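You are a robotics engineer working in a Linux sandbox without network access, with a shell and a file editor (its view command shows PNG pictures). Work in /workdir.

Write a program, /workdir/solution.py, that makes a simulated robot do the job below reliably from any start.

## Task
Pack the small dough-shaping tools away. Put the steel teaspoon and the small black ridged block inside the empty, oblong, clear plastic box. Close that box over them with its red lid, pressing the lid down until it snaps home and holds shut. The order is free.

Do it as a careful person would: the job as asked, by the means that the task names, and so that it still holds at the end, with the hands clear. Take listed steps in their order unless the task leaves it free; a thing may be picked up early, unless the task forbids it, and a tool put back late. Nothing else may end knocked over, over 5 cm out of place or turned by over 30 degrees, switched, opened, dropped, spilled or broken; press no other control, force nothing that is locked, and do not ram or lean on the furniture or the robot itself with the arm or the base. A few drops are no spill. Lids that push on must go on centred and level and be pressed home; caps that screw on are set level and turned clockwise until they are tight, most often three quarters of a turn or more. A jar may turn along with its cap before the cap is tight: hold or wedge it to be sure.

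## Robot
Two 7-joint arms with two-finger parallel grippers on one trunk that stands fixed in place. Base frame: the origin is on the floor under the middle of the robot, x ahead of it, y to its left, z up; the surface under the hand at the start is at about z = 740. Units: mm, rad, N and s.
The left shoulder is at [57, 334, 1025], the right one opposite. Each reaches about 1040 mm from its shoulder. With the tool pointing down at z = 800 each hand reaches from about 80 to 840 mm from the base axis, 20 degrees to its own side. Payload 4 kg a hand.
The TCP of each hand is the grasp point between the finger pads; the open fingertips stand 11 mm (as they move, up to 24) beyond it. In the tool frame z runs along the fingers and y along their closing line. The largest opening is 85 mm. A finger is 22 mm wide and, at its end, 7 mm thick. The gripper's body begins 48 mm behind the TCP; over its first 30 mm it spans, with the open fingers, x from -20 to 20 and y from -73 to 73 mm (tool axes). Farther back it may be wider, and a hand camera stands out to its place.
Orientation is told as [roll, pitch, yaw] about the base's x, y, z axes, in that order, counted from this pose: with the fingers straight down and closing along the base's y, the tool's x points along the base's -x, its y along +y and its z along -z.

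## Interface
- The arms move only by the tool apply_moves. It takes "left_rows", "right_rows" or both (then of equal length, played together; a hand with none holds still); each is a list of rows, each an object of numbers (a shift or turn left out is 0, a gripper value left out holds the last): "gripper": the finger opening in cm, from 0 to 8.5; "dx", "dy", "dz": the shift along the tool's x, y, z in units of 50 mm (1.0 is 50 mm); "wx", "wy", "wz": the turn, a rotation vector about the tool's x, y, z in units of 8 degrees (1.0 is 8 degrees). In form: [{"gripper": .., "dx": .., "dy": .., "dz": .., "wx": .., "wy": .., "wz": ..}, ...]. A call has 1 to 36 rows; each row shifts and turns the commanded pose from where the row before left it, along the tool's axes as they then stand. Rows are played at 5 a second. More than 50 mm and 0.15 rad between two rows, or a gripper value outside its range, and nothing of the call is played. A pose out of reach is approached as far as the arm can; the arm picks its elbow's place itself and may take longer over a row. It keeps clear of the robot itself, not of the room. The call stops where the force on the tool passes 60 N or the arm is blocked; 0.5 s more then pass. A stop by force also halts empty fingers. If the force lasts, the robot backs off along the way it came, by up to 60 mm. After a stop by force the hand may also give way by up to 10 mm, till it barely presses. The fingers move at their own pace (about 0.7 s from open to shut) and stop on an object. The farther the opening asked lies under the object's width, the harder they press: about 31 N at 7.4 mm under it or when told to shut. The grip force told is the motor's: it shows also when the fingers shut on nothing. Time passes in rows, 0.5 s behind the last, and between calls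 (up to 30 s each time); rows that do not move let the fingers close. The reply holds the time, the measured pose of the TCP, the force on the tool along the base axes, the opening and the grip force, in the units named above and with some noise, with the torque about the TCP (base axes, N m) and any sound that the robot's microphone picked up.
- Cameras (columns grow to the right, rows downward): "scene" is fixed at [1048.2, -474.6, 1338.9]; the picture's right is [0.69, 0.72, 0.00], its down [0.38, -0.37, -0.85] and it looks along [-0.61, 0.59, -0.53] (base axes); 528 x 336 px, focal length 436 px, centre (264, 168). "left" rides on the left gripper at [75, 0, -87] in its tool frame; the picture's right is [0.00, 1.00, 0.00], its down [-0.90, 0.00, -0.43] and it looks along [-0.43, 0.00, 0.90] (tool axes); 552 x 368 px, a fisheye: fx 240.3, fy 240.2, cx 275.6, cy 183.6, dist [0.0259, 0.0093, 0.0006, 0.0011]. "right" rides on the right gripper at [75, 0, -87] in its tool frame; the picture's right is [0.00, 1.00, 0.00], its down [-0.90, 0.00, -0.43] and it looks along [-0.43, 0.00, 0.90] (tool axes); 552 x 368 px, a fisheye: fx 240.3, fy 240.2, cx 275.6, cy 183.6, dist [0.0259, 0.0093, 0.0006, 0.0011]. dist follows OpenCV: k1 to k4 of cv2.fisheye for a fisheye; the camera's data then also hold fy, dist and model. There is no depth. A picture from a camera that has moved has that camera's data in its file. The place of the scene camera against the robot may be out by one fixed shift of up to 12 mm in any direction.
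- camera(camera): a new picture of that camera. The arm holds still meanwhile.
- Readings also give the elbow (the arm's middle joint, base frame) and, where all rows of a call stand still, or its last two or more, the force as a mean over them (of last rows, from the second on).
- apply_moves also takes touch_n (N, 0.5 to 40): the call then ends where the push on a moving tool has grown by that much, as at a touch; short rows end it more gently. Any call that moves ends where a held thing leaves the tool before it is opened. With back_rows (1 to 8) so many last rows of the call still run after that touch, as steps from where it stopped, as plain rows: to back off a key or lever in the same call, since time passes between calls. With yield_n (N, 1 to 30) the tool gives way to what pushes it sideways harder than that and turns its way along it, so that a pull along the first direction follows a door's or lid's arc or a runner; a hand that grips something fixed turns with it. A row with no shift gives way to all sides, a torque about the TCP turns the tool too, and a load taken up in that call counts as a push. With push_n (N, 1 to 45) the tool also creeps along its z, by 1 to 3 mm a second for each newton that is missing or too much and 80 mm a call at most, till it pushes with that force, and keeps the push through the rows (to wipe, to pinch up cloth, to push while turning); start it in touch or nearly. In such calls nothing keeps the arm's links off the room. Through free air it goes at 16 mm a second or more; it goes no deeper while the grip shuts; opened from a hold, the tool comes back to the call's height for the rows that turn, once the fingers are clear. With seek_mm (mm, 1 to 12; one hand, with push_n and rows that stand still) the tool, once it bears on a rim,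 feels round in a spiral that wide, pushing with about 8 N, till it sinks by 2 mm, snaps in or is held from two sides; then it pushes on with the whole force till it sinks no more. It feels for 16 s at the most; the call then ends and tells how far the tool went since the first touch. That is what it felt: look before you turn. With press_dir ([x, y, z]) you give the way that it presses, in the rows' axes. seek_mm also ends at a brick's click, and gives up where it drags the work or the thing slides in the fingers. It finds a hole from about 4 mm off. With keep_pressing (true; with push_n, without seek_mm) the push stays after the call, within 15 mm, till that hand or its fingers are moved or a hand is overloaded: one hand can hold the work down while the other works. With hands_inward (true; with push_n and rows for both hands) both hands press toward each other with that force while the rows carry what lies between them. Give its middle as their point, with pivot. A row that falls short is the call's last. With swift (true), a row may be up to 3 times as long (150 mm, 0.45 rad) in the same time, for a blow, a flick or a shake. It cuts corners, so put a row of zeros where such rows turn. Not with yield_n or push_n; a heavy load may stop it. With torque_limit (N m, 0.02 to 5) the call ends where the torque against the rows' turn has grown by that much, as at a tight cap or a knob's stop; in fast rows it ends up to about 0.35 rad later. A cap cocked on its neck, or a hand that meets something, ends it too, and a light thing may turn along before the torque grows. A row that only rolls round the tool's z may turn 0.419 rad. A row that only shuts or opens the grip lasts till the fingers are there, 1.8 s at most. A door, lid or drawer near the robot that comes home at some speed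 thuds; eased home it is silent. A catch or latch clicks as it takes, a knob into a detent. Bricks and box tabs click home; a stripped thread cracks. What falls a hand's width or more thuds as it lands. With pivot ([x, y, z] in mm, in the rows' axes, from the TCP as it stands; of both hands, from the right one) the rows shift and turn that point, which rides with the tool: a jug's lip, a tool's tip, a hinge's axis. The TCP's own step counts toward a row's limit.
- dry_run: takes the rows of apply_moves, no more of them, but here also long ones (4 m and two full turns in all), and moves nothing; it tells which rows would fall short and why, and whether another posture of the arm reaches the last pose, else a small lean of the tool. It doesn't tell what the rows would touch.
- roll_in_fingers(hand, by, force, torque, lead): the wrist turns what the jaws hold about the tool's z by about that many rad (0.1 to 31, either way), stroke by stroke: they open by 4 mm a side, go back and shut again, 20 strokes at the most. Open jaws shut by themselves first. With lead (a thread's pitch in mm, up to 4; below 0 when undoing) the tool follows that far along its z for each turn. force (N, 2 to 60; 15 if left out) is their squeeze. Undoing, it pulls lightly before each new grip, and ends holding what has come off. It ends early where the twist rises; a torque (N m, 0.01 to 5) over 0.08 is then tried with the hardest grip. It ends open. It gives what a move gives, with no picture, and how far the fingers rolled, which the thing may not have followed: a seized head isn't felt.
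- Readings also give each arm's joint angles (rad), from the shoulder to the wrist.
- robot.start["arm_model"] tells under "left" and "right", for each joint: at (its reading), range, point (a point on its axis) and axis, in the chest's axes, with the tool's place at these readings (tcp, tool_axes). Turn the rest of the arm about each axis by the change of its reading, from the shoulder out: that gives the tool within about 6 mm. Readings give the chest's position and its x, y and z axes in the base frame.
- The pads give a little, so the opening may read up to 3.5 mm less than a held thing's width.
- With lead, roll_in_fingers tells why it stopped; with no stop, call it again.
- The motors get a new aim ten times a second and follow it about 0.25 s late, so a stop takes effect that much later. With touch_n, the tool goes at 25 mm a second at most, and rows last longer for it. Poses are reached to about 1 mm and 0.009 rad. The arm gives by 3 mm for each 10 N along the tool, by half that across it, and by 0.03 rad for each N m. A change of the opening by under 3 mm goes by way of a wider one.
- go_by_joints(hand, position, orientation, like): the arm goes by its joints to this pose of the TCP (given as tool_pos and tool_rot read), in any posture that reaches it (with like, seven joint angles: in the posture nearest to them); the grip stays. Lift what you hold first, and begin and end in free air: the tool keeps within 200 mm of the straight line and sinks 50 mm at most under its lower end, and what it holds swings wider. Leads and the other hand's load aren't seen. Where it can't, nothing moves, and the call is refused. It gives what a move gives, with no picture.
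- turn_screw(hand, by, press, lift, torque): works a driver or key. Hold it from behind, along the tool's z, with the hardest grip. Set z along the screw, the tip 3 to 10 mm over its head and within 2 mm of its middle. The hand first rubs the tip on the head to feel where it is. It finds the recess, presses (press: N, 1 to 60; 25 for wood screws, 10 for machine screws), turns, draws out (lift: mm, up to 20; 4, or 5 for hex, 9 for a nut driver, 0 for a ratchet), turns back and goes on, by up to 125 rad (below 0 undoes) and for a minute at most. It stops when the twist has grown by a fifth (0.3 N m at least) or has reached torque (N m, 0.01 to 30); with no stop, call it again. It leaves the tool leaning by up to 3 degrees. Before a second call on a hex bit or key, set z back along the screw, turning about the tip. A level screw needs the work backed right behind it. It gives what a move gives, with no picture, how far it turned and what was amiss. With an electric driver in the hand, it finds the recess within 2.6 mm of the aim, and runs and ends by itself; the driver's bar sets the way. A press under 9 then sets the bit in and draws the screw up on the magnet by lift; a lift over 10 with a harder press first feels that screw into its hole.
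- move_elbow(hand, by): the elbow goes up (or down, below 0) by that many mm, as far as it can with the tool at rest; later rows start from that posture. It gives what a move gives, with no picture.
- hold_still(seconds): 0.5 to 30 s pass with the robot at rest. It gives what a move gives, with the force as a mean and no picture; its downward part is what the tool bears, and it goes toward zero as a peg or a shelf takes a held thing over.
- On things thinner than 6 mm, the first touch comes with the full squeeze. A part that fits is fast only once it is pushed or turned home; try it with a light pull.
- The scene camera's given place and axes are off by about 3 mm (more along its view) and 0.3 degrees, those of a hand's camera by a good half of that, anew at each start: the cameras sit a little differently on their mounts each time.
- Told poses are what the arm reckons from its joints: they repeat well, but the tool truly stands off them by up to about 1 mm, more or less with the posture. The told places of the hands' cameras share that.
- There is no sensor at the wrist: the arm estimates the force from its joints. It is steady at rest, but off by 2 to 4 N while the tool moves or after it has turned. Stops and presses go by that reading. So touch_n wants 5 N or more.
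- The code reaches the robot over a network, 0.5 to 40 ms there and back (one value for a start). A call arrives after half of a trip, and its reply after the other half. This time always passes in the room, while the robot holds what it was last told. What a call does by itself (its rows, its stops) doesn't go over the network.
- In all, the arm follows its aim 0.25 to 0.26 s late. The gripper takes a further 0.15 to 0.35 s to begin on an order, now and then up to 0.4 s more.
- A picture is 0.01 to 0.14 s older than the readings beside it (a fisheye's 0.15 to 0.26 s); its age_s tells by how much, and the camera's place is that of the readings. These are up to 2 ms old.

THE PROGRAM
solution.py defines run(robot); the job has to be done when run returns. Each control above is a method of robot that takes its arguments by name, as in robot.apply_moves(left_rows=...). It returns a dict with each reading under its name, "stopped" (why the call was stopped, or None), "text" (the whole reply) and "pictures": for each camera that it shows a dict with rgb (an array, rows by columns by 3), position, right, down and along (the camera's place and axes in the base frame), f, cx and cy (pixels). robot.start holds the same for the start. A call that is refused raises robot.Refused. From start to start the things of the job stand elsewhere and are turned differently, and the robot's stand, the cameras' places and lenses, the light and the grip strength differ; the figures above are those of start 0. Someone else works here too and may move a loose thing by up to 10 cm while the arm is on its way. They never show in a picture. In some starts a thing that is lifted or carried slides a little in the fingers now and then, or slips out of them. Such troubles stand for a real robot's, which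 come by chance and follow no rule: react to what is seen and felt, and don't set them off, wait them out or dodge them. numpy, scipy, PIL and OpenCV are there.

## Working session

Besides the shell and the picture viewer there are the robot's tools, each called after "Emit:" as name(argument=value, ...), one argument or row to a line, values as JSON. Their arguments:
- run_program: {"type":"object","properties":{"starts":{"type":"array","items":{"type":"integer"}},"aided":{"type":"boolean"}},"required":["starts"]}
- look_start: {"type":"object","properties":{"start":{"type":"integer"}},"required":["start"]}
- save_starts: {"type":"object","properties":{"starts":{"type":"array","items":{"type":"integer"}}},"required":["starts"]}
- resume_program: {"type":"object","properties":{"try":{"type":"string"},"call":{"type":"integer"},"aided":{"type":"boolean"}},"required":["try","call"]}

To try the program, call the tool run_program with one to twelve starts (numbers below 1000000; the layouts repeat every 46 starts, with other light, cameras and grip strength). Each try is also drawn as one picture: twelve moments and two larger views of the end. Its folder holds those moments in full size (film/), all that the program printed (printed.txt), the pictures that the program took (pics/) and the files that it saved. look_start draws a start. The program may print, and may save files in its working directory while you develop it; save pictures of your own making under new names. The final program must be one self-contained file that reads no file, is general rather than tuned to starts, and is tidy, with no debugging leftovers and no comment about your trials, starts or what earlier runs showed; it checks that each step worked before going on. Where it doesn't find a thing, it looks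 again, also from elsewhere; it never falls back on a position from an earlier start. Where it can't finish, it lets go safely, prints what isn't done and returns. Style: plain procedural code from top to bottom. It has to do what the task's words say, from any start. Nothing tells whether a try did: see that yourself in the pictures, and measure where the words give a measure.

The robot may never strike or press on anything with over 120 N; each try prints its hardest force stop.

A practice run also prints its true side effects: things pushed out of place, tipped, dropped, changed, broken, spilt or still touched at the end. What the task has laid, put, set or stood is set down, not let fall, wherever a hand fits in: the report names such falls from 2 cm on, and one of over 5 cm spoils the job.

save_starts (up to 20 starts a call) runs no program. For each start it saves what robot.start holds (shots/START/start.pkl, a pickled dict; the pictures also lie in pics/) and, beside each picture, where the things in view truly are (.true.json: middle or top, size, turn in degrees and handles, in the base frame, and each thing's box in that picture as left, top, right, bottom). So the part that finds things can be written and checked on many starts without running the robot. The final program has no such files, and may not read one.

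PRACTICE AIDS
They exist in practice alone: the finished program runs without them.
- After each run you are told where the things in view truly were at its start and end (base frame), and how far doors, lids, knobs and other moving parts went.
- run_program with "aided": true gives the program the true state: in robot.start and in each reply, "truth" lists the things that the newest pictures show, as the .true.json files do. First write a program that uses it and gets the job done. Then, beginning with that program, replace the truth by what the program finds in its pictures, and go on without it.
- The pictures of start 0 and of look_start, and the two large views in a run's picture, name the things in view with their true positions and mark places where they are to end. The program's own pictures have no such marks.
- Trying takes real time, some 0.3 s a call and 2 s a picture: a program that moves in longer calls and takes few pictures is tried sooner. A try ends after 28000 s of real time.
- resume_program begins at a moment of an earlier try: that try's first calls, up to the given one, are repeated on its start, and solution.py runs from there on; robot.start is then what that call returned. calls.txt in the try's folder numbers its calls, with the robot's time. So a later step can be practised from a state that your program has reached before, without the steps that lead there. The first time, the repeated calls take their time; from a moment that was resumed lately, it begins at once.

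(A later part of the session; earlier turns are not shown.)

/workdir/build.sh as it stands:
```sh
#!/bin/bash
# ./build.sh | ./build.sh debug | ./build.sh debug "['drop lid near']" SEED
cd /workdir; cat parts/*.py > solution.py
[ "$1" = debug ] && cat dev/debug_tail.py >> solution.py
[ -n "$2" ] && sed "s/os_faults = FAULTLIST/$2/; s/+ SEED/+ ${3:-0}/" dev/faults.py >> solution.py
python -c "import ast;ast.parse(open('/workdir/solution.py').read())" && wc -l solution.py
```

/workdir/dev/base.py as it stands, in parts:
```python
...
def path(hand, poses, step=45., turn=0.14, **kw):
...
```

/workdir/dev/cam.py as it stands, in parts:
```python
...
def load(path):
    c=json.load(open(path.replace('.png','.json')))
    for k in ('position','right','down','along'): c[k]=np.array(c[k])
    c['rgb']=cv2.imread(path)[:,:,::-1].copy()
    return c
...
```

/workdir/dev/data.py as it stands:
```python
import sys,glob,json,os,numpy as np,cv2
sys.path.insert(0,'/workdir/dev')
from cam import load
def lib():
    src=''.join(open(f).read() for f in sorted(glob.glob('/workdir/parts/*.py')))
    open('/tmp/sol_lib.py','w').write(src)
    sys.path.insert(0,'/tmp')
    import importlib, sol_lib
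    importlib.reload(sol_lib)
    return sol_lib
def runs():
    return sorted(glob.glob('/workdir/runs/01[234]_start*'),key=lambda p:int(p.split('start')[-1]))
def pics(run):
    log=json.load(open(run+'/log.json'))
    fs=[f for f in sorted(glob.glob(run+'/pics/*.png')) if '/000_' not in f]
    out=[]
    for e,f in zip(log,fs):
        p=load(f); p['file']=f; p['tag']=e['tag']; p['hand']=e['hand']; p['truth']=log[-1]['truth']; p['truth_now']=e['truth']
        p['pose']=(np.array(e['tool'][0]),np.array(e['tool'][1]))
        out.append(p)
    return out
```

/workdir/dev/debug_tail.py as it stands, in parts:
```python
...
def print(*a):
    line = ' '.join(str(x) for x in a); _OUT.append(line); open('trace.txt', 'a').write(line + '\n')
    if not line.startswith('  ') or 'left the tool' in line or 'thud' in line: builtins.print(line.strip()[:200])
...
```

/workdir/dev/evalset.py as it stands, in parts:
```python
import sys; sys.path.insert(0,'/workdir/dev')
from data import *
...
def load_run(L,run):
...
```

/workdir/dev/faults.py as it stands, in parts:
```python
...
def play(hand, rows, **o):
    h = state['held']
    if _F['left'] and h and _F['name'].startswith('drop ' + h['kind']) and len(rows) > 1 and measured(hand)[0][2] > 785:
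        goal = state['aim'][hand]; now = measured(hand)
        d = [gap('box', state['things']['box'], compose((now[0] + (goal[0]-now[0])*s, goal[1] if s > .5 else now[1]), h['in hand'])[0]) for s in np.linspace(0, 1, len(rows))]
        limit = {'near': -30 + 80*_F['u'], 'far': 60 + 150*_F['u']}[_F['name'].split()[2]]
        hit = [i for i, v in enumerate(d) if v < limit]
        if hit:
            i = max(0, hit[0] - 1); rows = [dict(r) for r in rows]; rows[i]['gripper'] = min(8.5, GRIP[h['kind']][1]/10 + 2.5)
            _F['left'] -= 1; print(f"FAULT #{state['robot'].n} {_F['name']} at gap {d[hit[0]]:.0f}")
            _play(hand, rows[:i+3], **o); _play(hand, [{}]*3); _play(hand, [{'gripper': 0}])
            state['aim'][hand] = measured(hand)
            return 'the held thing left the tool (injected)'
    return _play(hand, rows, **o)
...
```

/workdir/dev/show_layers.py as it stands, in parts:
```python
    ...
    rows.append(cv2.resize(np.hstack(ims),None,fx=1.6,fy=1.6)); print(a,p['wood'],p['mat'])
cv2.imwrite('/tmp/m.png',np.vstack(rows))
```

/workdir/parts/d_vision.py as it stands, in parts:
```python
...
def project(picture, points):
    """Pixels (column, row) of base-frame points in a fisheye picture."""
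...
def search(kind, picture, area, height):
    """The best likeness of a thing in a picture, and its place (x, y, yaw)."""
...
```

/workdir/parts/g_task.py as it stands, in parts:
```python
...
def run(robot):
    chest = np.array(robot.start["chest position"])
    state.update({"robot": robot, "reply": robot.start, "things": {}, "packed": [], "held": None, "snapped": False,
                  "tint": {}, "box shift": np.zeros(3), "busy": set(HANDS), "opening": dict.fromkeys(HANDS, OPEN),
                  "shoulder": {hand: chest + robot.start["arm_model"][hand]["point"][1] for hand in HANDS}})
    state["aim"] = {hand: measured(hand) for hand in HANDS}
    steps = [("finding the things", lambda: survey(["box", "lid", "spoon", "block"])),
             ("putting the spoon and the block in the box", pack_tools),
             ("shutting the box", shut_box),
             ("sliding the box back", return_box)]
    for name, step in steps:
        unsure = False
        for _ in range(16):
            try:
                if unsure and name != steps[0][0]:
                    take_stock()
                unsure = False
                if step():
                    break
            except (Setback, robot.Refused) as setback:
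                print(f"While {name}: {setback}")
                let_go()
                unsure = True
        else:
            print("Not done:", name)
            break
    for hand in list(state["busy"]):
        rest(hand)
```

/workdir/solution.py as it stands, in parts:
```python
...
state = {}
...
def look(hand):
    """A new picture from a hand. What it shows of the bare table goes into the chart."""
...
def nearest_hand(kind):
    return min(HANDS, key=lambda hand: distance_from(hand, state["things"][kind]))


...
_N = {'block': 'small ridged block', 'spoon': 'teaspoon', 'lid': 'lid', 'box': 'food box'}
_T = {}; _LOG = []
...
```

```bash
cd /workdir && for d in runs/030_* runs/028_*; do echo -n "${d:5} snap=$(grep -c 'heard: snap' $d/trace.txt) inbox=$(grep -c 'in box .* True' $d/trace.txt); "; done; echo; cat > dev/slips.py <<'EOF'
import glob,re,os
for d in sorted(glob.glob('/workdir/runs/0[23]*_start*')):
    if not os.path.exists(d+'/trace.txt'): continue
    T=open(d+'/trace.txt').read()
    if not re.search(r'stop=.*left the tool',T): continue
    times={int(l.split()[0]):float(l.split()[1]) for l in open(d+'/calls.txt') if l[0].isdigit()}
    out=[];g=None
    for l in T.split('\n'):
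        m=re.match(r'\s+#(\d+) grip \w+ (\w+)',l)
        if m:
            if g: out.append(g[1]+' ok')
            g=(int(m[1]),m[2])
        m=re.match(r'\s+#(\d+) t=([\d.]+) .*row (\d+).*left the tool',l)
        if m and g: out.append(f"{g[1]} SLIP {float(m[2])-times.get(g[0],0):.1f}s call+{int(m[1])-g[0]}"); g=None
        if 'FAULT' in l and 'drop' in l: g=None
    if g: out.append(g[1]+' ok')
    print(os.path.basename(d),'; '.join(out))
EOF
python dev/slips.py
```

```text
030_start57 snap=1 inbox=2; 030_start58 snap=1 inbox=2; 030_start59 snap=1 inbox=2; 030_start60 snap=1 inbox=2; 030_start61 snap=1 inbox=2; 030_start62 snap=1 inbox=2; 030_start63 snap=1 inbox=2; 030_start64 snap=1 inbox=2; 030_start65 snap=1 inbox=2; 030_start66 snap=1 inbox=2; 030_start68 snap=1 inbox=2; 030_start70 snap=1 inbox=2; 028_start47 snap=1 inbox=2; 028_start48 snap=1 inbox=2; 028_start49 snap=0 inbox=1; 028_start50 snap=0 inbox=2; 028_start51 snap=1 inbox=2; 028_start52 snap=1 inbox=2; 028_start53 snap=1 inbox=2; 028_start54 snap=1 inbox=2; 028_start55 snap=1 inbox=2; 028_start56 snap=1 inbox=2; 028_start67 snap=1 inbox=2; 028_start69 snap=1 inbox=2; 
023_start3 spoon SLIP 2.7s call+2; spoon SLIP 2.8s call+2; spoon ok; box ok; block ok; lid ok
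026_start15 spoon SLIP 3.9s call+2; spoon SLIP 4.5s call+2; spoon ok; block ok; lid ok
027_start26 block ok; spoon SLIP 2.0s call+1; spoon ok; box ok; lid ok
028_start48 block SLIP 2.6s call+2; spoon SLIP 2.7s call+2; spoon ok; block ok; box ok; lid ok
028_start49 box ok; spoon SLIP 2.6s call+2; spoon ok
028_start54 block ok; spoon ok; lid SLIP 3.4s call+3; lid ok
028_start69 block SLIP 2.6s call+2; block ok; spoon ok; lid ok
030_start58 block SLIP 15.3s call+7; block SLIP 2.1s call+1; block ok; spoon SLIP 2.7s call+2; spoon SLIP 4.1s call+2; spoon ok; box ok; lid ok
030_start59 block SLIP 2.3s call+1; block ok; block ok; box ok; spoon ok; lid ok
030_start65 spoon SLIP 2.3s call+2; spoon ok; block ok; block ok; lid ok
030_start70 block ok; block ok; spoon SLIP 2.5s call+2; spoon SLIP 3.4s call+2; spoon ok; lid SLIP 2.4s call+2; lid ok
```

```bash
cd /workdir; sed -i "s/limit = {'near': -30 + 80\*_F\['u'\],/limit = {'rim': -30 + 45*_F['u'], 'near': -30 + 80*_F['u'],/" dev/faults.py && cat >> dev/faults.py <<'EOF'
_shut = shut_box
def shut_box():
    if _F['name'].endswith('rim') and 'lid' not in _F['name']:
        look(nearest_hand('box'))
        print('PACKED', {k: (_T[_N[k]]['centre'], _T[_N[k]]['yaw'], _T[_N[k]]['tilt']) for k in ('spoon', 'block', 'box')}); state['box shift'] *= 0; return True
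    return _shut()
EOF
sed -i 's/for _ in range(16):/for _ in range(20):/' parts/g_task.py; ./build.sh debug "['drop spoon rim']" 3; sed -i 's/for _ in range(20):/for _ in range(9):/' solution.py
```

```text
1349 solution.py
```

Emit:
run_program(
  starts=[92,93,97,99,100,106,107,110,112,113,115,116],
  aided=true,
)

```text
start 92: the program ran to its end; ended at 150 s after 85 calls; force stops 0; side effects: none; picture: runs/031_start92/film.png
truly, at the start (base frame, mm): teaspoon middle [714.0, 323.0, 747.0], turned -166.0 degrees; food box top [695.0, 55.0, 744.0], turned 147.0 degrees; small ridged block middle [591.0, 205.0, 746.0], turned 74.0 degrees; food box middle [695.0, 55.0, 770.0], turned 147.0 degrees; lid middle [680.0, -220.0, 753.0], turned -90.0 degrees
truly, at the end (base frame, mm): teaspoon middle [692.0, 60.0, 768.0], turned 148.0 degrees; food box top [692.0, 57.0, 744.0], turned 147.0 degrees; small ridged block middle [694.0, 59.0, 750.0], turned 144.0 degrees; food box middle [692.0, 57.0, 770.0], turned 147.0 degrees; lid middle [680.0, -220.0, 753.0], turned -90.0 degrees
FAULT #40 drop spoon rim at gap -6
While putting the spoon and the block in the box: the left hand stopped short: the held thing left the tool (injected)
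PACKED {'spoon': ([692.0, 60.0, 768.0], 148.0, 166), 'block': ([694.0, 59.0, 750.0], 144.0, 0), 'box': ([692.0, 57.0, 770.0], 147.0, 0)}
END clock 150.1 calls 85 cpu 25

start 93: the program ran to its end; ended at 175 s after 103 calls; force stops 0; side effects: none; picture: runs/031_start93/film.png
truly, at the start (base frame, mm): teaspoon middle [728.0, 209.0, 747.0], turned 90.0 degrees; food box top [623.0, 20.0, 744.0], turned -101.0 degrees; small ridged block middle [630.0, 249.0, 746.0], turned -102.0 degrees; food box middle [623.0, 20.0, 770.0], turned -101.0 degrees; lid middle [730.0, -220.0, 753.0], turned -90.0 degrees
truly, at the end (base frame, mm): teaspoon middle [624.0, 18.0, 760.0], turned -99.0 degrees; food box top [623.0, 20.0, 744.0], turned -101.0 degrees; small ridged block middle [624.0, 20.0, 750.0], turned -101.0 degrees; food box middle [623.0, 20.0, 770.0], turned -101.0 degrees; lid middle [730.0, -220.0, 753.0], turned -90.0 degrees
FAULT #40 drop spoon rim at gap -15
While putting the spoon and the block in the box: the left hand stopped short: the held thing left the tool (injected)
PACKED {'spoon': ([624.0, 18.0, 760.0], -99.0, 20), 'block': ([624.0, 20.0, 750.0], -101.0, 0), 'box': ([623.0, 20.0, 770.0], -101.0, 0)}
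END clock 174.9 calls 103 cpu 28

start 97: the program ran to its end; ended at 318 s after 187 calls; force stops 0; side effects: sugar bag was pushed out of place; picture: runs/031_start97/film.png
truly, at the start (base frame, mm): teaspoon middle [730.0, 276.0, 747.0], turned 23.0 degrees; food box top [735.0, 80.0, 744.0], turned -153.0 degrees; small ridged block middle [587.0, 250.0, 746.0], turned -8.0 degrees; food box middle [735.0, 80.0, 770.0], turned -153.0 degrees; lid middle [730.0, -220.0, 753.0], turned -90.0 degrees
truly, at the end (base frame, mm): teaspoon middle [715.0, 89.0, 777.0], turned 30.0 degrees; food box top [735.0, 81.0, 744.0], turned -152.0 degrees; small ridged block middle [740.0, 78.0, 750.0], turned 20.0 degrees; food box middle [735.0, 81.0, 770.0], turned -152.0 degrees; lid middle [730.0, -220.0, 753.0], turned -90.0 degrees
FAULT #40 drop spoon rim at gap -27
While putting the spoon and the block in the box: the left hand stopped short: the held thing left the tool (injected)
While putting the spoon and the block in the box: the fingertips missed the spoon
Not done: putting the spoon and the block in the box
END clock 318.3 calls 187 cpu 45

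start 99: the program ran to its end; ended at 294 s after 172 calls; force stops 0; side effects: none; picture: runs/031_start99/film.png
truly, at the start (base frame, mm): teaspoon middle [617.0, 229.0, 747.0], turned -143.0 degrees; food box top [650.0, -41.0, 744.0], turned 119.0 degrees; small ridged block middle [762.0, 125.0, 746.0], turned -136.0 degrees; food box middle [650.0, -41.0, 770.0], turned 119.0 degrees; lid middle [680.0, -270.0, 753.0], turned -90.0 degrees
truly, at the end (base frame, mm): teaspoon middle [626.0, 12.0, 792.0], turned 123.0 degrees; food box top [650.0, -41.0, 744.0], turned 119.0 degrees; small ridged block middle [651.0, -44.0, 750.0], turned -60.0 degrees; food box middle [650.0, -41.0, 770.0], turned 119.0 degrees; lid middle [680.0, -270.0, 753.0], turned -90.0 degrees
FAULT #40 drop spoon rim at gap -37
While putting the spoon and the block in the box: the left hand stopped short: the held thing left the tool (injected)
While putting the spoon and the block in the box: the fingertips missed the spoon
While putting the spoon and the block in the box: the fingertips missed the spoon
While putting the spoon and the block in the box: the fingertips missed the spoon
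Not done: putting the spoon and the block in the box
END clock 293.6 calls 172 cpu 37

start 100: the program ran to its end; ended at 339 s after 204 calls; force stops 0; side effects: none; picture: runs/031_start100/film.png
truly, at the start (base frame, mm): teaspoon middle [808.0, 209.0, 747.0], turned 165.0 degrees; food box top [582.0, 253.0, 744.0], turned -48.0 degrees; small ridged block middle [709.0, 438.0, 746.0], turned -141.0 degrees; food box middle [582.0, 253.0, 770.0], turned -48.0 degrees
truly, at the end (base frame, mm): teaspoon middle [649.0, 266.0, 786.0], turned 168.0 degrees; food box top [582.0, 253.0, 744.0], turned -48.0 degrees; small ridged block middle [584.0, 254.0, 750.0], turned -48.0 degrees; food box middle [582.0, 253.0, 770.0], turned -48.0 degrees; lid middle [680.0, -220.0, 753.0], turned -90.0 degrees
FAULT #40 drop spoon rim at gap 1
While putting the spoon and the block in the box: the left hand stopped short: the held thing left the tool (injected)
While putting the spoon and the block in the box: no hand can bring the spoon to the box
While putting the spoon and the block in the box: the fingertips missed the spoon
While putting the spoon and the block in the box: the fingertips missed the spoon
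While putting the spoon and the block in the box: the fingertips missed the spoon
While putting the spoon and the block in the box: no hand can bring the spoon to the box
Not done: putting the spoon and the block in the box
END clock 338.7 calls 204 cpu 50

start 106: the program ran to its end; ended at 307 s after 183 calls; force stops 0; side effects: food box was pushed out of place; sugar bag was pushed out of place; picture: runs/031_start106/film.png
truly, at the start (base frame, mm): teaspoon middle [559.0, 330.0, 747.0], turned -20.0 degrees; food box top [663.0, 164.0, 744.0], turned 73.0 degrees; small ridged block middle [824.0, 3.0, 746.0], turned 111.0 degrees; food box middle [663.0, 164.0, 770.0], turned 73.0 degrees; lid middle [680.0, -220.0, 753.0], turned -90.0 degrees
truly, at the end (base frame, mm): teaspoon middle [635.0, 223.0, 751.0], turned 65.0 degrees; food box top [639.0, 222.0, 744.0], turned 73.0 degrees; small ridged block middle [651.0, 218.0, 757.0], turned 60.0 degrees; food box middle [639.0, 222.0, 770.0], turned 73.0 degrees; lid middle [680.0, -220.0, 753.0], turned -90.0 degrees; sugar bag middle [742.0, 373.0, 760.0]
FAULT #23 drop spoon rim at gap -13
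While putting the spoon and the block in the box: the left hand stopped short: the held thing left the tool (injected)
Not done: putting the spoon and the block in the box
END clock 306.9 calls 183 cpu 49

start 107: the program ran to its end; ended at 183 s after 111 calls; force stops 0; side effects: none; picture: runs/031_start107/film.png
truly, at the start (base frame, mm): teaspoon middle [702.0, 559.0, 747.0], turned -146.0 degrees; food box top [700.0, 212.0, 744.0], turned -34.0 degrees; small ridged block middle [904.0, 501.0, 746.0], turned -56.0 degrees; food box middle [700.0, 212.0, 770.0], turned -34.0 degrees
truly, at the end (base frame, mm): teaspoon middle [692.0, 111.0, 751.0], turned 150.0 degrees; food box top [693.0, 112.0, 744.0], turned -33.0 degrees; small ridged block middle [689.0, 98.0, 757.0], turned -23.0 degrees; food box middle [693.0, 112.0, 770.0], turned -33.0 degrees; lid middle [780.0, -220.0, 753.0], turned -90.0 degrees
FAULT #22 drop spoon rim at gap -25
While putting the spoon and the block in the box: the left hand stopped short: the held thing left the tool (injected)
PACKED {'spoon': ([692.0, 111.0, 751.0], 150.0, 0), 'block': ([689.0, 98.0, 757.0], -23.0, 31), 'box': ([693.0, 112.0, 770.0], -33.0, 0)}
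END clock 182.9 calls 111 cpu 23

start 110: the program ran to its end; ended at 414 s after 247 calls; force stops 0; side effects: sugar bag was pushed out of place; picture: runs/031_start110/film.png
truly, at the start (base frame, mm): teaspoon middle [828.0, 80.0, 747.0], turned 166.0 degrees; food box top [708.0, -54.0, 744.0], turned 14.0 degrees; small ridged block middle [634.0, 69.0, 746.0], turned 160.0 degrees; food box middle [708.0, -54.0, 770.0], turned 14.0 degrees; lid middle [730.0, -270.0, 753.0], turned -90.0 degrees
truly, at the end (base frame, mm): teaspoon middle [716.0, -35.0, 776.0], turned -170.0 degrees; food box top [708.0, -54.0, 744.0], turned 15.0 degrees; small ridged block middle [707.0, -60.0, 750.0], turned -162.0 degrees; food box middle [708.0, -54.0, 770.0], turned 15.0 degrees; lid middle [730.0, -270.0, 753.0], turned -90.0 degrees
While putting the spoon and the block in the box: the block is not in the grip, which reads 0.0 mm
FAULT #62 drop spoon rim at gap -24
While putting the spoon and the block in the box: the left hand stopped short: the held thing left the tool (injected)
While putting the spoon and the block in the box: the fingertips missed the spoon
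Not done: putting the spoon and the block in the box
END clock 414.3 calls 247 cpu 54

start 112: the program ran to its end; ended at 471 s after 282 calls; force stops 0; side effects: none; picture: runs/031_start112/film.png
truly, at the start (base frame, mm): teaspoon middle [751.0, 420.0, 747.0], turned 163.0 degrees; food box top [692.0, 14.0, 744.0], turned 108.0 degrees; small ridged block middle [701.0, 279.0, 746.0], turned 153.0 degrees; food box middle [692.0, 14.0, 770.0], turned 108.0 degrees
truly, at the end (base frame, mm): teaspoon middle [667.0, 111.0, 786.0], turned 100.0 degrees; food box top [692.0, 13.0, 744.0], turned 108.0 degrees; small ridged block middle [693.0, 12.0, 750.0], turned -72.0 degrees; food box middle [692.0, 13.0, 770.0], turned 108.0 degrees; lid middle [730.0, -220.0, 753.0], turned -90.0 degrees
While putting the spoon and the block in the box: the block is not in the grip, which reads 0.0 mm
#42 t=84.6 left stop=row 5 (left hand): the held thing left the tool [] F=[-0.3, 1.2, -0.4] w=0.0
While putting the spoon and the block in the box: the block is not in the grip, which reads 0.0 mm
FAULT #99 drop spoon rim at gap -15
While putting the spoon and the block in the box: the left hand stopped short: the held thing left the tool (injected)
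While putting the spoon and the block in the box: the fingertips missed the spoon
While putting the spoon and the block in the box: the fingertips missed the spoon
Not done: putting the spoon and the block in the box
END clock 470.8 calls 282 cpu 63

start 113: the program ran to its end; ended at 302 s after 186 calls; force stops 0; side effects: sugar bag was pushed out of place; picture: runs/031_start113/film.png
truly, at the start (base frame, mm): teaspoon middle [653.0, 341.0, 747.0], turned 18.0 degrees; food box top [581.0, 190.0, 744.0], turned -83.0 degrees; small ridged block middle [800.0, 251.0, 746.0], turned 36.0 degrees; food box middle [581.0, 190.0, 770.0], turned -83.0 degrees; lid middle [680.0, -170.0, 753.0], turned -90.0 degrees
truly, at the end (base frame, mm): teaspoon middle [620.0, 184.0, 786.0], turned -63.0 degrees; food box top [607.0, 95.0, 744.0], turned -83.0 degrees; small ridged block middle [608.0, 95.0, 750.0], turned 95.0 degrees; food box middle [607.0, 95.0, 770.0], turned -83.0 degrees; lid middle [680.0, -170.0, 753.0], turned -90.0 degrees
#22 t=53.3 left stop=row 5 (left hand): the held thing left the tool [] F=[-2.8, 1.1, -1.6] w=0.0
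While putting the spoon and the block in the box: the block is not in the grip, which reads 0.0 mm
FAULT #79 drop spoon rim at gap 1
While putting the spoon and the block in the box: the left hand stopped short: the held thing left the tool (injected)
Not done: putting the spoon and the block in the box
END clock 301.5 calls 186 cpu 48

start 115: the program ran to its end; ended at 175 s after 105 calls; force stops 0; side effects: none; picture: runs/031_start115/film.png
truly, at the start (base frame, mm): teaspoon middle [856.0, 371.0, 747.0], turned -25.0 degrees; food box top [685.0, 305.0, 744.0], turned 53.0 degrees; small ridged block middle [705.0, 466.0, 746.0], turned -138.0 degrees; food box middle [685.0, 305.0, 770.0], turned 53.0 degrees
truly, at the end (base frame, mm): teaspoon middle [684.0, 306.0, 757.0], turned 57.0 degrees; food box top [685.0, 305.0, 744.0], turned 53.0 degrees; small ridged block middle [685.0, 298.0, 750.0], turned -130.0 degrees; food box middle [685.0, 305.0, 770.0], turned 53.0 degrees; lid middle [730.0, -170.0, 753.0], turned -90.0 degrees
While putting the spoon and the block in the box: the block is not in the grip, which reads 0.0 mm
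FAULT #60 drop spoon rim at gap -14
While putting the spoon and the block in the box: the left hand stopped short: the held thing left the tool (injected)
PACKED {'spoon': ([684.0, 306.0, 757.0], 57.0, 10), 'block': ([685.0, 298.0, 750.0], -130.0, 0), 'box': ([685.0, 305.0, 770.0], 53.0, 0)}
END clock 174.5 calls 105 cpu 23

start 116: the program ran to its end; ended at 140 s after 78 calls; force stops 0; side effects: none; picture: runs/031_start116/film.png
truly, at the start (base frame, mm): teaspoon middle [738.0, 289.0, 747.0], turned 171.0 degrees; food box top [742.0, 95.0, 744.0], turned -92.0 degrees; small ridged block middle [649.0, 105.0, 746.0], turned -72.0 degrees; food box middle [742.0, 95.0, 770.0], turned -92.0 degrees; lid middle [680.0, -220.0, 753.0], turned -90.0 degrees
truly, at the end (base frame, mm): teaspoon middle [742.0, 96.0, 760.0], turned 88.0 degrees; food box top [742.0, 95.0, 744.0], turned -92.0 degrees; small ridged block middle [743.0, 95.0, 750.0], turned -92.0 degrees; food box middle [742.0, 95.0, 770.0], turned -92.0 degrees; lid middle [680.0, -220.0, 753.0], turned -90.0 degrees
FAULT #40 drop spoon rim at gap -17
While putting the spoon and the block in the box: the left hand stopped short: the held thing left the tool (injected)
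PACKED {'spoon': ([742.0, 96.0, 760.0], 88.0, 6), 'block': ([743.0, 95.0, 750.0], -92.0, 0), 'box': ([742.0, 95.0, 770.0], -92.0, 0)}
END clock 140.2 calls 78 cpu 24
```

```bash
cd /workdir; for s in 97 99 106 113; do echo == $s; grep -A26 FAULT runs/031_start$s/trace.txt | grep -v "spot lid\|edge" | cut -c1-135; done
```

```text
== 97
FAULT #40 drop spoon rim at gap -27
While putting the spoon and the block in the box: the left hand stopped short: the held thing left the tool (injected)
  #51 spot box at [736.3  84.  801. ] yaw 28 err [1.3 3. ] 0.4 truez 770.0 tilt 0
  #53 spot spoon None (true [715.0, 89.0, 777.0])
  #55 spot spoon None (true [715.0, 89.0, 777.0])
  #57 spot spoon None (true [715.0, 89.0, 777.0])
  #84 survey spoon at [969.1 567.5 747. ] yaw 29 err [254.1 478.5] -0.8 truez 777.0 tilt 29
  #84 rearrange ['spoon'] ('spoon', array([-240.,  -75.,    0.]))
  #87 spot spoon None (true [715.0, 89.0, 777.0])
  #89 spot spoon at [971.6 565.4 747. ] yaw 28 err [256.6 476.4] -1.9 truez 777.0 tilt 29
  #89 rearrange ['spoon'] ('spoon', array([-240.,  -75.,    0.]))
      #93 t=160.8 left stop=row 5 (left hand): TOUCH [] F=[0.5, 1.8, 2.2] w=0.0
  #93 touch_down 14.527790609934755 z 780.2 w 0.0
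  #93 touch spoon left lean 56
  #99 spot spoon None (true [715.0, 89.0, 777.0])
  #101 spot spoon None (true [715.0, 89.0, 777.0])
  #103 spot spoon None (true [715.0, 89.0, 777.0])
  #117 survey spoon at [962.8 573.6 747. ] yaw 40 err [247.8 484.6] 10.2 truez 777.0 tilt 29
  #117 shifted spoon [-240.  -75.    0.] box shift [0. 0. 0.]
  #117 rearrange ['spoon'] ('spoon', array([-240.,  -60.,    0.]))
  #119 spot spoon at [996.6 577.4 747. ] yaw -152 err [281.6 488.4] 178.3 truez 777.0 tilt 29
  #119 rearrange ['spoon'] ('spoon', array([-270.,  -75.,    0.]))
  #121 spot spoon at [992.5 576.5 747. ] yaw -151 err [277.5 487.5] 178.7 truez 777.0 tilt 29
  #121 rearrange ['spoon'] ('spoon', array([-270.,  -60.,    0.]))
== 99
FAULT #40 drop spoon rim at gap -37
While putting the spoon and the block in the box: the left hand stopped short: the held thing left the tool (injected)
  #49 spot box at [653.  -39.8 801. ] yaw 119 err [3.  1.2] 0.4 truez 770.0 tilt 0
  #51 spot spoon None (true [626.0, 12.0, 792.0])
  #53 spot spoon None (true [626.0, 12.0, 792.0])
  #55 spot spoon None (true [626.0, 12.0, 792.0])
  #69 survey spoon at [940.  526.9 747. ] yaw 26 err [314.  514.9] -97.0 truez 792.0 tilt 15
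  #69 rearrange ['spoon'] ('spoon', array([-210.,  -30.,    0.]))
  #71 spot spoon None (true [626.0, 12.0, 792.0])
  #73 spot spoon at [934.6 515.  747. ] yaw 24 err [308.6 503. ] -99.0 truez 792.0 tilt 15
  #73 rearrange ['spoon'] ('spoon', array([-195.,  -60.,    0.]))
      #77 t=133.1 left stop=row 5 (left hand): TOUCH [] F=[-0.3, 0.5, 1.8] w=0.0
  #77 touch_down 21.924585255177817 z 790.0 w 0.0
While putting the spoon and the block in the box: the fingertips missed the spoon
  #83 spot box at [653.1 -40.3 801. ] yaw 119 err [3.1 0.7] 0.3 truez 770.0 tilt 0
  #87 spot spoon None (true [626.0, 12.0, 792.0])
  #89 spot spoon at [932.7 514.7 747. ] yaw 24 err [306.7 502.7] -99.1 truez 792.0 tilt 15
  #89 rearrange ['spoon'] ('spoon', array([-195.,  -60.,    0.]))
  #91 spot spoon None (true [626.0, 12.0, 792.0])
  #93 spot spoon at [932.3 514.1 747. ] yaw 24 err [306.3 502.1] -98.9 truez 792.0 tilt 15
  #93 rearrange ['spoon'] ('spoon', array([-195.,  -60.,    0.]))
      #97 t=168.3 left stop=row 5 (left hand): TOUCH [] F=[-2.1, 1.5, 3.2] w=0.0
  #97 touch_down 15.724585255177772 z 783.8 w 0.0
  #97 touch spoon left lean 44
== 106
FAULT #23 drop spoon rim at gap -13
While putting the spoon and the block in the box: the left hand stopped short: the held thing left the tool (injected)
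  #34 spot box at [639.3 221.2 801. ] yaw 73 err [ 0.3 -0.8] -0.4 truez 770.0 tilt 0
  #36 spot block at [823.7   3.9 747. ] yaw 117 err [-0.3  0.9] 6.2 truez 746.0 tilt 0
  #38 spot spoon None (true [634.0, 223.0, 751.0])
  #40 spot spoon None (true [634.0, 223.0, 751.0])
  #42 spot spoon None (true [634.0, 223.0, 751.0])
  #56 survey spoon at [956.6 589.4 747. ] yaw 26 err [322.6 366.4] -38.8 truez 751.0 tilt 0
  #56 rearrange ['block', 'spoon'] ('block', array([-135.,   30.,    0.]))
  #58 spot block at [823.    3.4 747. ] yaw 109 err [-1.   0.4] -1.8 truez 746.0 tilt 0
  #58 rearrange ['block', 'spoon'] ('block', array([-135.,   30.,    0.]))
      #62 t=118.2 left stop=row 8 (left hand): TOUCH [] F=[0.8, 0.0, 0.1] w=0.0
  #62 touch_down -1.1151124309276383 z 778.5 w 0.0
  #62 touch block left lean 24
  #68 spot block at [693.4  25.6 747. ] yaw 113 err [ 0.4 -1.4] 0.5 truez 746.0 tilt 0
  #68 shifted block [-135.   30.    0.] box shift [0. 0. 0.]
  #68 plan block ('left', 0.0, 1, 1)
  #70 spot block at [693.   24.1 747. ] yaw 113 err [ 0.  -2.9] -0.3 truez 746.0 tilt 0
  #74 touch_down None z 759.8 w 80.4
  #75 grip left block 60.0
  #78 spot box at [638.8 220.9 801. ] yaw 73 err [-0.2 -1.1] -0.3 truez 770.0 tilt 0
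      #81 t=148.0 left stop=row 15 (left hand): TOUCH [] F=[0.0, 0.1, -0.8] w=60.0
  #81 touch_down 13.580772785440217 z 778.1 w 60.0
  #86 spot box at [639.  221.5 801. ] yaw 73 err [ 0.  -0.5] -0.3 truez 770.0 tilt 0
  #86 spot block None (true [651.0, 218.0, 757.0])
== 113
FAULT #79 drop spoon rim at gap 1
While putting the spoon and the block in the box: the left hand stopped short: the held thing left the tool (injected)
  #90 spot box at [608.   96.7 801. ] yaw 97 err [1.  1.7] -0.4 truez 770.0 tilt 0
  #92 spot spoon None (true [620.0, 184.0, 786.0])
  #94 spot spoon None (true [620.0, 184.0, 786.0])
  #96 spot spoon None (true [620.0, 184.0, 786.0])
  #110 survey spoon at [937.8 641.8 747. ] yaw 29 err [317.8 457.8] 92.3 truez 786.0 tilt 36
  #110 rearrange ['spoon'] ('spoon', array([-240.,  -60.,    0.]))
  #112 spot spoon None (true [620.0, 184.0, 786.0])
  #114 spot spoon at [923.8 615.9 747. ] yaw 26 err [303.8 431.9] 89.2 truez 786.0 tilt 36
  #114 rearrange ['spoon'] ('spoon', array([-210.,  -90.,    0.]))
      #118 t=196.0 left stop=row 6 (left hand): TOUCH [] F=[-2.7, 2.6, 3.1] w=0.0
  #118 touch_down 12.508121953174623 z 779.9 w 0.0
  #118 touch spoon left lean 48
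  #124 spot spoon None (true [620.0, 184.0, 786.0])
  #126 spot spoon None (true [620.0, 184.0, 786.0])
  #128 spot spoon None (true [620.0, 184.0, 786.0])
  #142 survey spoon at [937.2 629.7 747. ] yaw 34 err [317.2 445.7] 96.9 truez 786.0 tilt 36
  #142 shifted spoon [-210.  -90.    0.] box shift [0. 0. 0.]
  #142 rearrange ['spoon'] ('spoon', array([-225.,  -90.,    0.]))
  #144 spot spoon at [998.3 594.9 747. ] yaw 132 err [378.3 410.9] -165.0 truez 786.0 tilt 36
  #144 rearrange ['spoon'] ('spoon', array([-285.,  -60.,    0.]))
  #146 spot spoon at [998.5 597.2 747. ] yaw 133 err [378.5 413.2] -163.9 truez 786.0 tilt 36
  #146 rearrange ['spoon'] ('spoon', array([-285.,  -60.,    0.]))
```

```bash
cd /workdir && cat > dev/show_c.py <<'EOF'
# usage: show_c.py centrekind half run_start:n ...  crops round a thing's true place, spoon's true middle marked
import sys; sys.path.insert(0,'/workdir/dev')
from evalset import *
L=lib(); ims=[]; kind=sys.argv[1]; half=int(sys.argv[2])
for a in sys.argv[3:]:
    run,n=a.split(':')[:2]; run=run.replace('_','_start')
    P=list(load_run(L,'/workdir/runs/'+run)); p=min(P,key=lambda p:abs(p['n']-int(n)))
    c=np.array(p['truth'][kind]['centre']) if a.count(':')==1 else np.r_[eval(a.split(':')[2]),747.]
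    u,v=L.project(p,c).astype(int); im=cv2.copyMakeBorder(p['rgb'][:,:,::-1].copy(),half,half,half,half,0)[max(v,0):v+2*half,max(u,0):u+2*half]
    im=cv2.resize(im,(300,300),interpolation=cv2.INTER_CUBIC); cv2.putText(im,a.split(':')[0]+':'+str(p['n']),(3,12),0,0.45,(0,255,255)); ims.append(im)
while len(ims)%4: ims.append(ims[0]*0)
cv2.imwrite('/tmp/m.png',np.vstack([np.hstack(ims[i:i+4]) for i in range(0,len(ims),4)]))
EOF
for s in 100 110 112; do grep -A8 FAULT runs/031_start$s/trace.txt | grep "spot box"; done; python dev/show_c.py spoon 110 031_97:51 031_99:49 031_100:49 031_110:71 031_112:110 031_113:90 031_92:51 031_106:34 031_97:89:971,565 031_99:73:934,515 031_113:114:924,616 031_113:144:998,595
```

```text
  #51 spot box at [580.9 252.7 801. ] yaw 132 err [-1.1 -0.3] -0.0 truez 770.0 tilt 0
  #71 spot box at [705.2 -52.5 801. ] yaw 14 err [-2.8  1.5] -0.6 truez 770.0 tilt 0
  #110 spot box at [691.2  11.4 801. ] yaw 108 err [-0.8 -1.6] 0.3 truez 770.0 tilt 0
```

View /tmp/m.png

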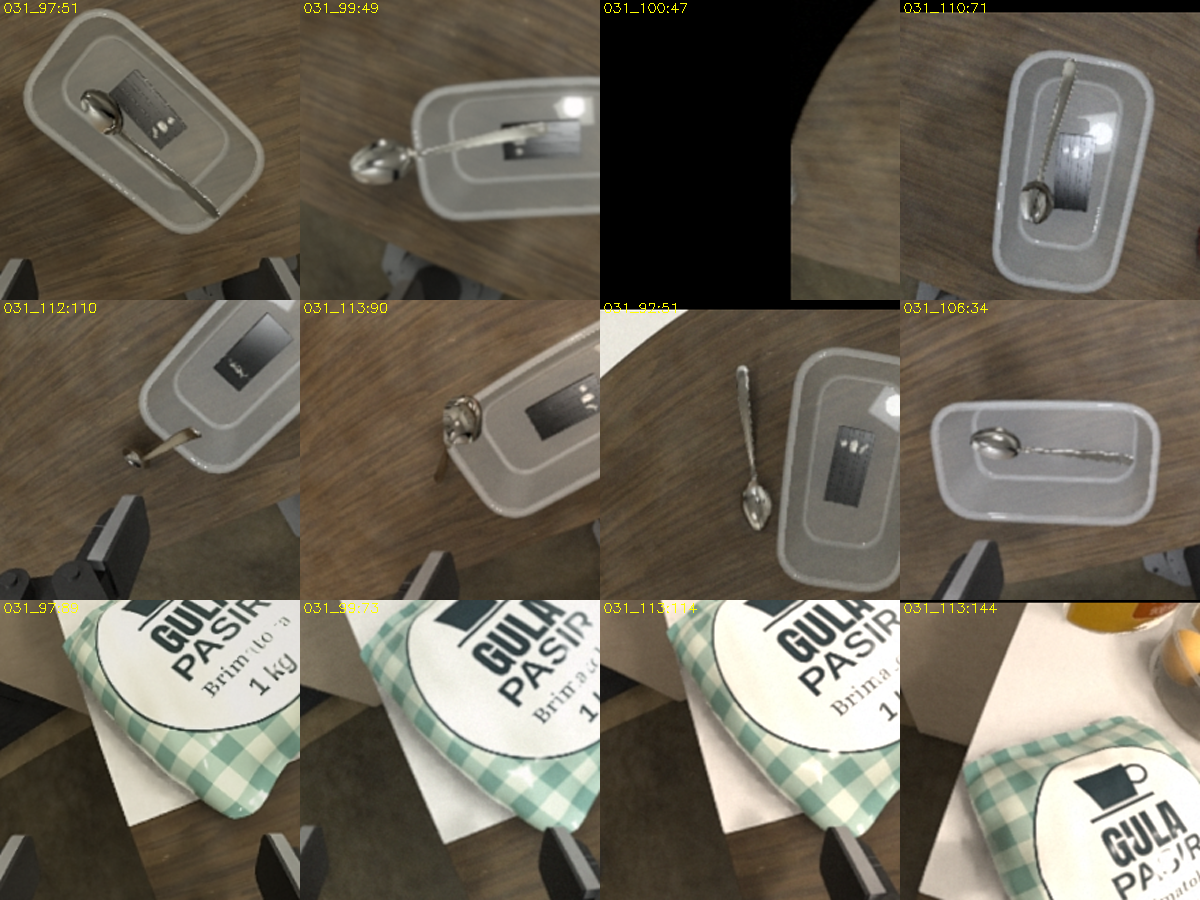

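```bash
cd /workdir && sed -n 1,16p runs/031_start106/trace.txt | cut -c1-140; grep -n "spot box" runs/031_start106/trace.txt | cut -c1-110; grep -n "spot box\|shifted box\|FAULT\|rearrange" runs/031_start107/trace.txt runs/031_start113/trace.txt | cut -c1-150 | head -30; sed -n 20,28p runs/031_start106/calls.txt
```

```text
  #15 survey box at [663.3 164.2 801. ] yaw 73 err [0.3 0.2] -0.1 truez 770.0 tilt 0
  #15 survey lid at [ 681.  -218.3  753. ] yaw -90 err [1.  1.7] -0.1 truez 753.0 tilt 3
  #15 survey spoon at [557.3 331.9 747. ] yaw -21 err [-1.7  1.9] -0.7 truez 747.0 tilt 0
  #15 survey block at [827.2   7.3 747. ] yaw 114 err [3.2 4.3] 3.1 truez 746.0 tilt 0
  #15 edge 504.0
  #15 plan spoon ('left', 0.0, 0, 0)
  #17 spot spoon at [561.2 329.2 747. ] yaw -21 err [ 2.2 -0.8] -1.3 truez 747.0 tilt 0
  #21 touch_down None z 765.7 w 36.0
  #22 grip left spoon 6.4
FAULT #23 drop spoon rim at gap -13
While putting the spoon and the block in the box: the left hand stopped short: the held thing left the tool (injected)
  #30 spot lid at [ 680.4 -218.4  753. ] yaw -90 err [0.4 1.6] -0.4 truez 753.0 tilt 3
  #34 spot box at [639.3 221.2 801. ] yaw 73 err [ 0.3 -0.8] -0.4 truez 770.0 tilt 0
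  #36 spot block at [823.7   3.9 747. ] yaw 117 err [-0.3  0.9] 6.2 truez 746.0 tilt 0
  #38 spot spoon None (true [634.0, 223.0, 751.0])
  #40 spot spoon None (true [634.0, 223.0, 751.0])
13:  #34 spot box at [639.3 221.2 801. ] yaw 73 err [ 0.3 -0.8] -0.4 truez 770.0 tilt 0
32:  #78 spot box at [638.8 220.9 801. ] yaw 73 err [-0.2 -1.1] -0.3 truez 770.0 tilt 0
35:  #86 spot box at [639.  221.5 801. ] yaw 73 err [ 0.  -0.5] -0.3 truez 770.0 tilt 0
runs/031_start107/trace.txt:10:FAULT #22 drop spoon rim at gap -25
runs/031_start107/trace.txt:13:  #33 spot box at [694.5 114.8 801. ] yaw 147 err [1.5 2.8] 0.4 truez 770.0 tilt 0
runs/031_start107/trace.txt:16:  #37 rearrange ['spoon', 'block'] ('spoon', array([30., 30.,  0.]))
runs/031_start107/trace.txt:18:  #39 rearrange ['spoon', 'block'] ('spoon', array([30., 30.,  0.]))
runs/031_start107/trace.txt:24:  #49 rearrange ['spoon', 'block'] ('spoon', array([30., 15.,  0.]))
runs/031_start107/trace.txt:26:  #51 rearrange ['spoon', 'block'] ('spoon', array([30., 15.,  0.]))
runs/031_start107/trace.txt:36:  #71 spot box at [694.4 113.5 801. ] yaw 147 err [1.4 1.5] 0.3 truez 770.0 tilt 0
runs/031_start107/trace.txt:38:  #79 spot box at [694.9 114.1 801. ] yaw 147 err [1.9 2.1] 0.3 truez 770.0 tilt 0
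runs/031_start107/trace.txt:41:  #79 rearrange ['block'] ('block', array([-165.,  -45.,    0.]))
runs/031_start107/trace.txt:43:  #81 rearrange ['block'] ('block', array([-165.,  -45.,    0.]))
runs/031_start107/trace.txt:53:  #101 spot box at [691.3 114.  801. ] yaw 148 err [-1.7  2. ] 0.8 truez 770.0 tilt 0
runs/031_start107/trace.txt:56:  #109 spot box at [694.8 113.9 801. ] yaw 147 err [1.8 1.9] 0.3 truez 770.0 tilt 0
runs/031_start113/trace.txt:13:  #31 spot box at [607.6  96.5 801. ] yaw 97 err [0.6 1.5] -0.2 truez 770.0 tilt 0
runs/031_start113/trace.txt:24:  #63 spot box at [606.8  95.3 801. ] yaw 97 err [-0.2  0.3] -0.4 truez 770.0 tilt 0
runs/031_start113/trace.txt:27:  #71 spot box at [607.8  96.2 801. ] yaw 97 err [0.8 1.2] -0.3 truez 770.0 tilt 0
runs/031_start113/trace.txt:34:FAULT #79 drop spoon rim at gap 1
runs/031_start113/trace.txt:37:  #90 spot box at [608.   96.7 801. ] yaw 97 err [1.  1.7] -0.4 truez 770.0 tilt 0
runs/031_start113/trace.txt:43:  #110 rearrange ['spoon'] ('spoon', array([-240.,  -60.,    0.]))
runs/031_start113/trace.txt:46:  #114 rearrange ['spoon'] ('spoon', array([-210.,  -90.,    0.]))
runs/031_start113/trace.txt:56:  #142 rearrange ['spoon'] ('spoon', array([-225.,  -90.,    0.]))
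runs/031_start113/trace.txt:58:  #144 rearrange ['spoon'] ('spoon', array([-285.,  -60.,    0.]))
runs/031_start113/trace.txt:60:  #146 rearrange ['spoon'] ('spoon', array([-285.,  -60.,    0.]))
runs/031_start113/trace.txt:70:  #175 rearrange ['spoon'] ('spoon', array([-120.,    0.,    0.]))
runs/031_start113/trace.txt:72:  #177 rearrange ['spoon'] ('spoon', array([-180.,  -75.,    0.]))
runs/031_start113/trace.txt:74:  #179 rearrange ['spoon'] ('spoon', array([-255.,  -45.,    0.]))
20 54.2 s apply_moves
21 56.1 s apply_moves
22 57.5 s apply_moves
23 59.0 s apply_moves
24 62.1 s apply_moves
25 63.2 s apply_moves
26 64.4 s apply_moves
27 65.7 s apply_moves
28 68.5 s apply_moves
```

```bash
cd /workdir && python - <<'EOF'
import json
for s in (106,107,113):
    L=json.load(open(f'runs/031_start{s}/log.json'))
    print(s,[(e['n'],e['truth'].get('food box',{}).get('centre',[0,0])[:2]) for e in L[5:11]])
EOF
ls runs/031_start106 runs/031_start106/film; sed -n 14,34p runs/031_start106/calls.txt | tr '\n' ';'; grep -h "spot box" runs/0[23]*/trace.txt | wc -l
```

```text
106 [(15, [663.0, 164.0]), (17, [663.0, 164.0]), (30, [639.0, 222.0]), (34, [639.0, 222.0]), (36, [639.0, 222.0]), (38, [639.0, 222.0])]
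107 [(14, [700.0, 212.0]), (16, [700.0, 212.0]), (29, [693.0, 112.0]), (33, [693.0, 112.0]), (35, [693.0, 112.0]), (37, [693.0, 112.0])]
113 [(14, [581.0, 190.0]), (16, [581.0, 190.0]), (27, [607.0, 95.0]), (31, [607.0, 95.0]), (33, [607.0, 95.0]), (35, [607.0, 95.0])]
runs/031_start106:
calls.txt
film
film.png
log.json
pics
printed.txt
solution.py
trace.txt

runs/031_start106/film:
00_0s.png
01_19s.png
02_40s.png
03_62s.png
04_82s.png
05_103s.png
06_132s.png
07_157s.png
08_187s.png
09_227s.png
10_268s.png
11_307s.png
14 43.9 s apply_moves;15 43.9 s camera;16 50.3 s apply_moves;17 50.4 s camera;18 51.7 s apply_moves;19 53.1 s apply_moves;20 54.2 s apply_moves;21 56.1 s apply_moves;22 57.5 s apply_moves;23 59.0 s apply_moves;24 62.1 s apply_moves;25 63.2 s apply_moves;26 64.4 s apply_moves;27 65.7 s apply_moves;28 68.5 s apply_moves;29 70.6 s apply_moves;30 70.6 s camera;31 73.1 s apply_moves;32 75.5 s apply_moves;33 77.2 s apply_moves;34 77.2 s camera;771
```

View /workdir/runs/031_start106/film.png

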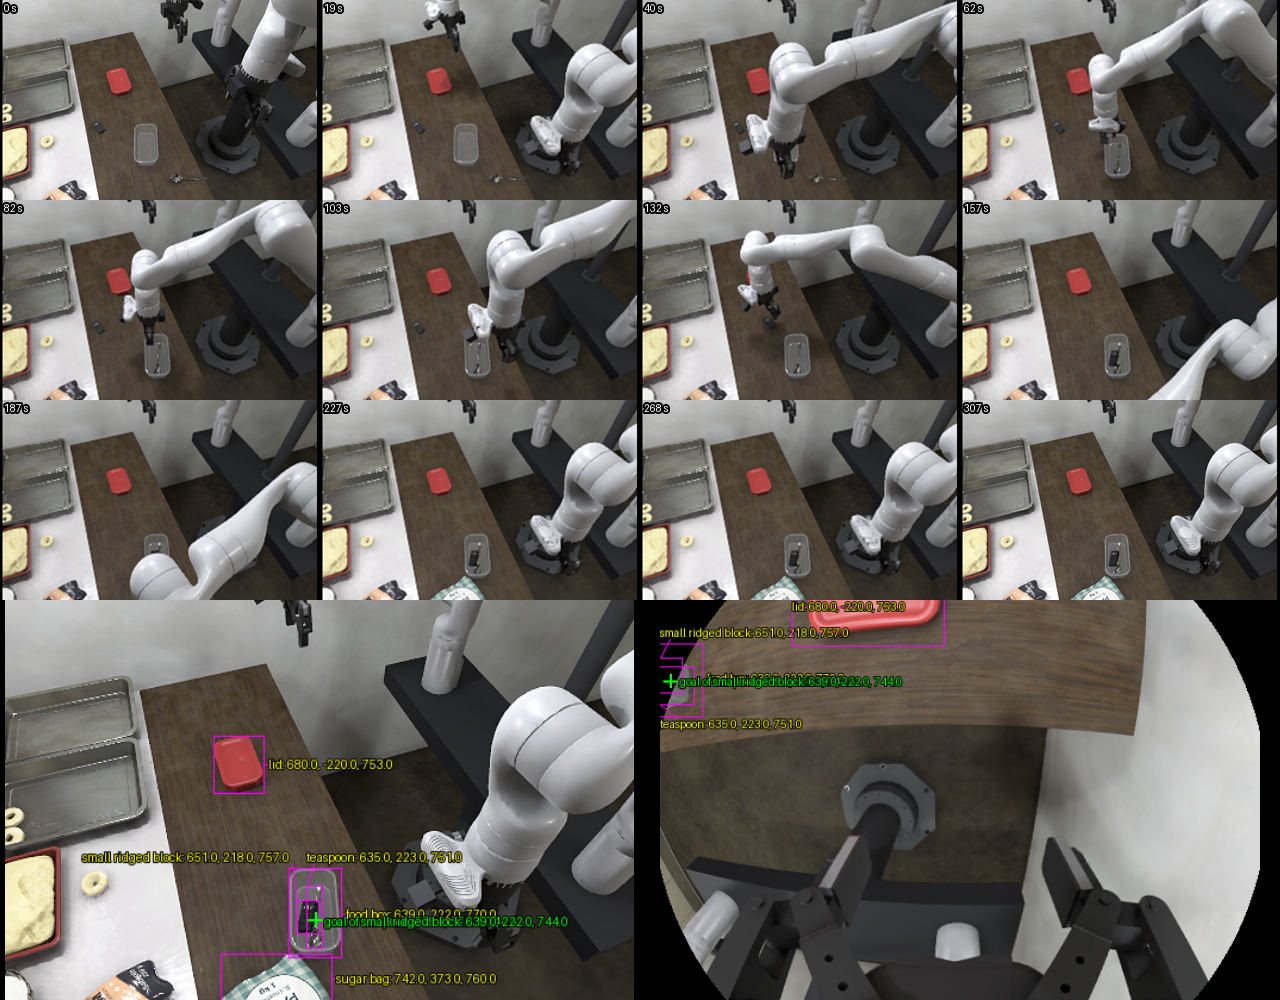

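```bash
cd /workdir && python - <<'EOF'
import json,glob,os,numpy as np
for d in sorted(glob.glob('runs/0[23]*_start*')):
    if not os.path.exists(d+'/log.json') or not os.path.exists(d+'/trace.txt'): continue
    L=json.load(open(d+'/log.json'))
    P=[(e['n'],np.array(e['truth']['food box']['centre'][:2]),e['truth']['food box']['yaw']) for e in L if 'food box' in e['truth']]
    J=[(a[0],b[0],(b[1]-a[1]).tolist(),b[2]-a[2]) for a,b in zip(P,P[1:]) if np.linalg.norm(b[1]-a[1])>25]
    if np.linalg.norm(P[-1][1]-P[0][1])>35: print(d[5:],np.round(np.linalg.norm(P[-1][1]-P[0][1])),J, 'snap' in open(d+'/trace.txt').read())
EOF
cat runs/031_start106/printed.txt | tail -5
```

```text
022_start25 189.0 [(16, 27, [-179.0, 60.0], 0.0)] False
022_start3 77.0 [(47, 58, [-73.0, 30.0], 0.0)] False
022_start9 80.0 [(17, 27, [75.0, 27.0], -1.0)] False
027_start21 77.0 [] False
027_start27 60.0 [] False
028_start49 155.0 [(16, 27, [-150.0, -47.0], -1.0)] False
028_start50 164.0 [(95, 106, [-60.0, 150.0], 0.0)] False
029_start49 145.0 [(152, 162, [139.0, 33.0], -1.0)] True
031_start106 63.0 [(17, 30, [-24.0, 58.0], 0.0)] False
031_start107 100.0 [(16, 29, [-7.0, -100.0], 1.0)] False
031_start113 98.0 [(16, 27, [26.0, -95.0], 0.0)] False
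FAULT #23 drop spoon rim at gap -13
While putting the spoon and the block in the box: the left hand stopped short: the held thing left the tool (injected)
Not done: putting the spoon and the block in the box
END clock 306.9 calls 183 cpu 49
```

```bash
cd /workdir && cp solution.py /tmp/sol_keep.py && cat > solution.py <<'EOF'
def run(robot):
    r = robot.camera(camera="scene")
    print([(t["name"], t.get("centre")) for t in r.get("truth") or [] if "centre" in t and t["name"] in ("food box", "teaspoon")], robot.start.get("left_tool_pos"))
EOF
```

```text
(no output)
```

Emit:
resume_program(
  try="031_start106",
  call=34,
  aided=true,
)

```text
start 106: the program ran to its end; ended at 77 s after 1 calls; force stops 0; side effects: food box was pushed out of place; picture: runs/032_start106/film.png
truly, at the start (base frame, mm): teaspoon middle [559.0, 330.0, 747.0], turned -20.0 degrees; food box top [663.0, 164.0, 744.0], turned 73.0 degrees; small ridged block middle [824.0, 3.0, 746.0], turned 111.0 degrees; food box middle [663.0, 164.0, 770.0], turned 73.0 degrees; lid middle [680.0, -220.0, 753.0], turned -90.0 degrees
truly, at the end (base frame, mm): teaspoon middle [634.0, 223.0, 751.0], turned 65.0 degrees; food box top [639.0, 222.0, 744.0], turned 73.0 degrees; small ridged block middle [824.0, 3.0, 746.0], turned 111.0 degrees; food box middle [639.0, 222.0, 770.0], turned 73.0 degrees; lid middle [680.0, -220.0, 753.0], turned -90.0 degrees; salt bag middle [987.0, 245.0, 756.0], turned -62.0 degrees; salt bag middle [969.0, 342.0, 756.0], turned -80.0 degrees
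[('teaspoon', [634.0, 223.0, 751.0]), ('food box', [639.0, 222.0, 770.0])] [630.7, 173.3, 920.1]
```

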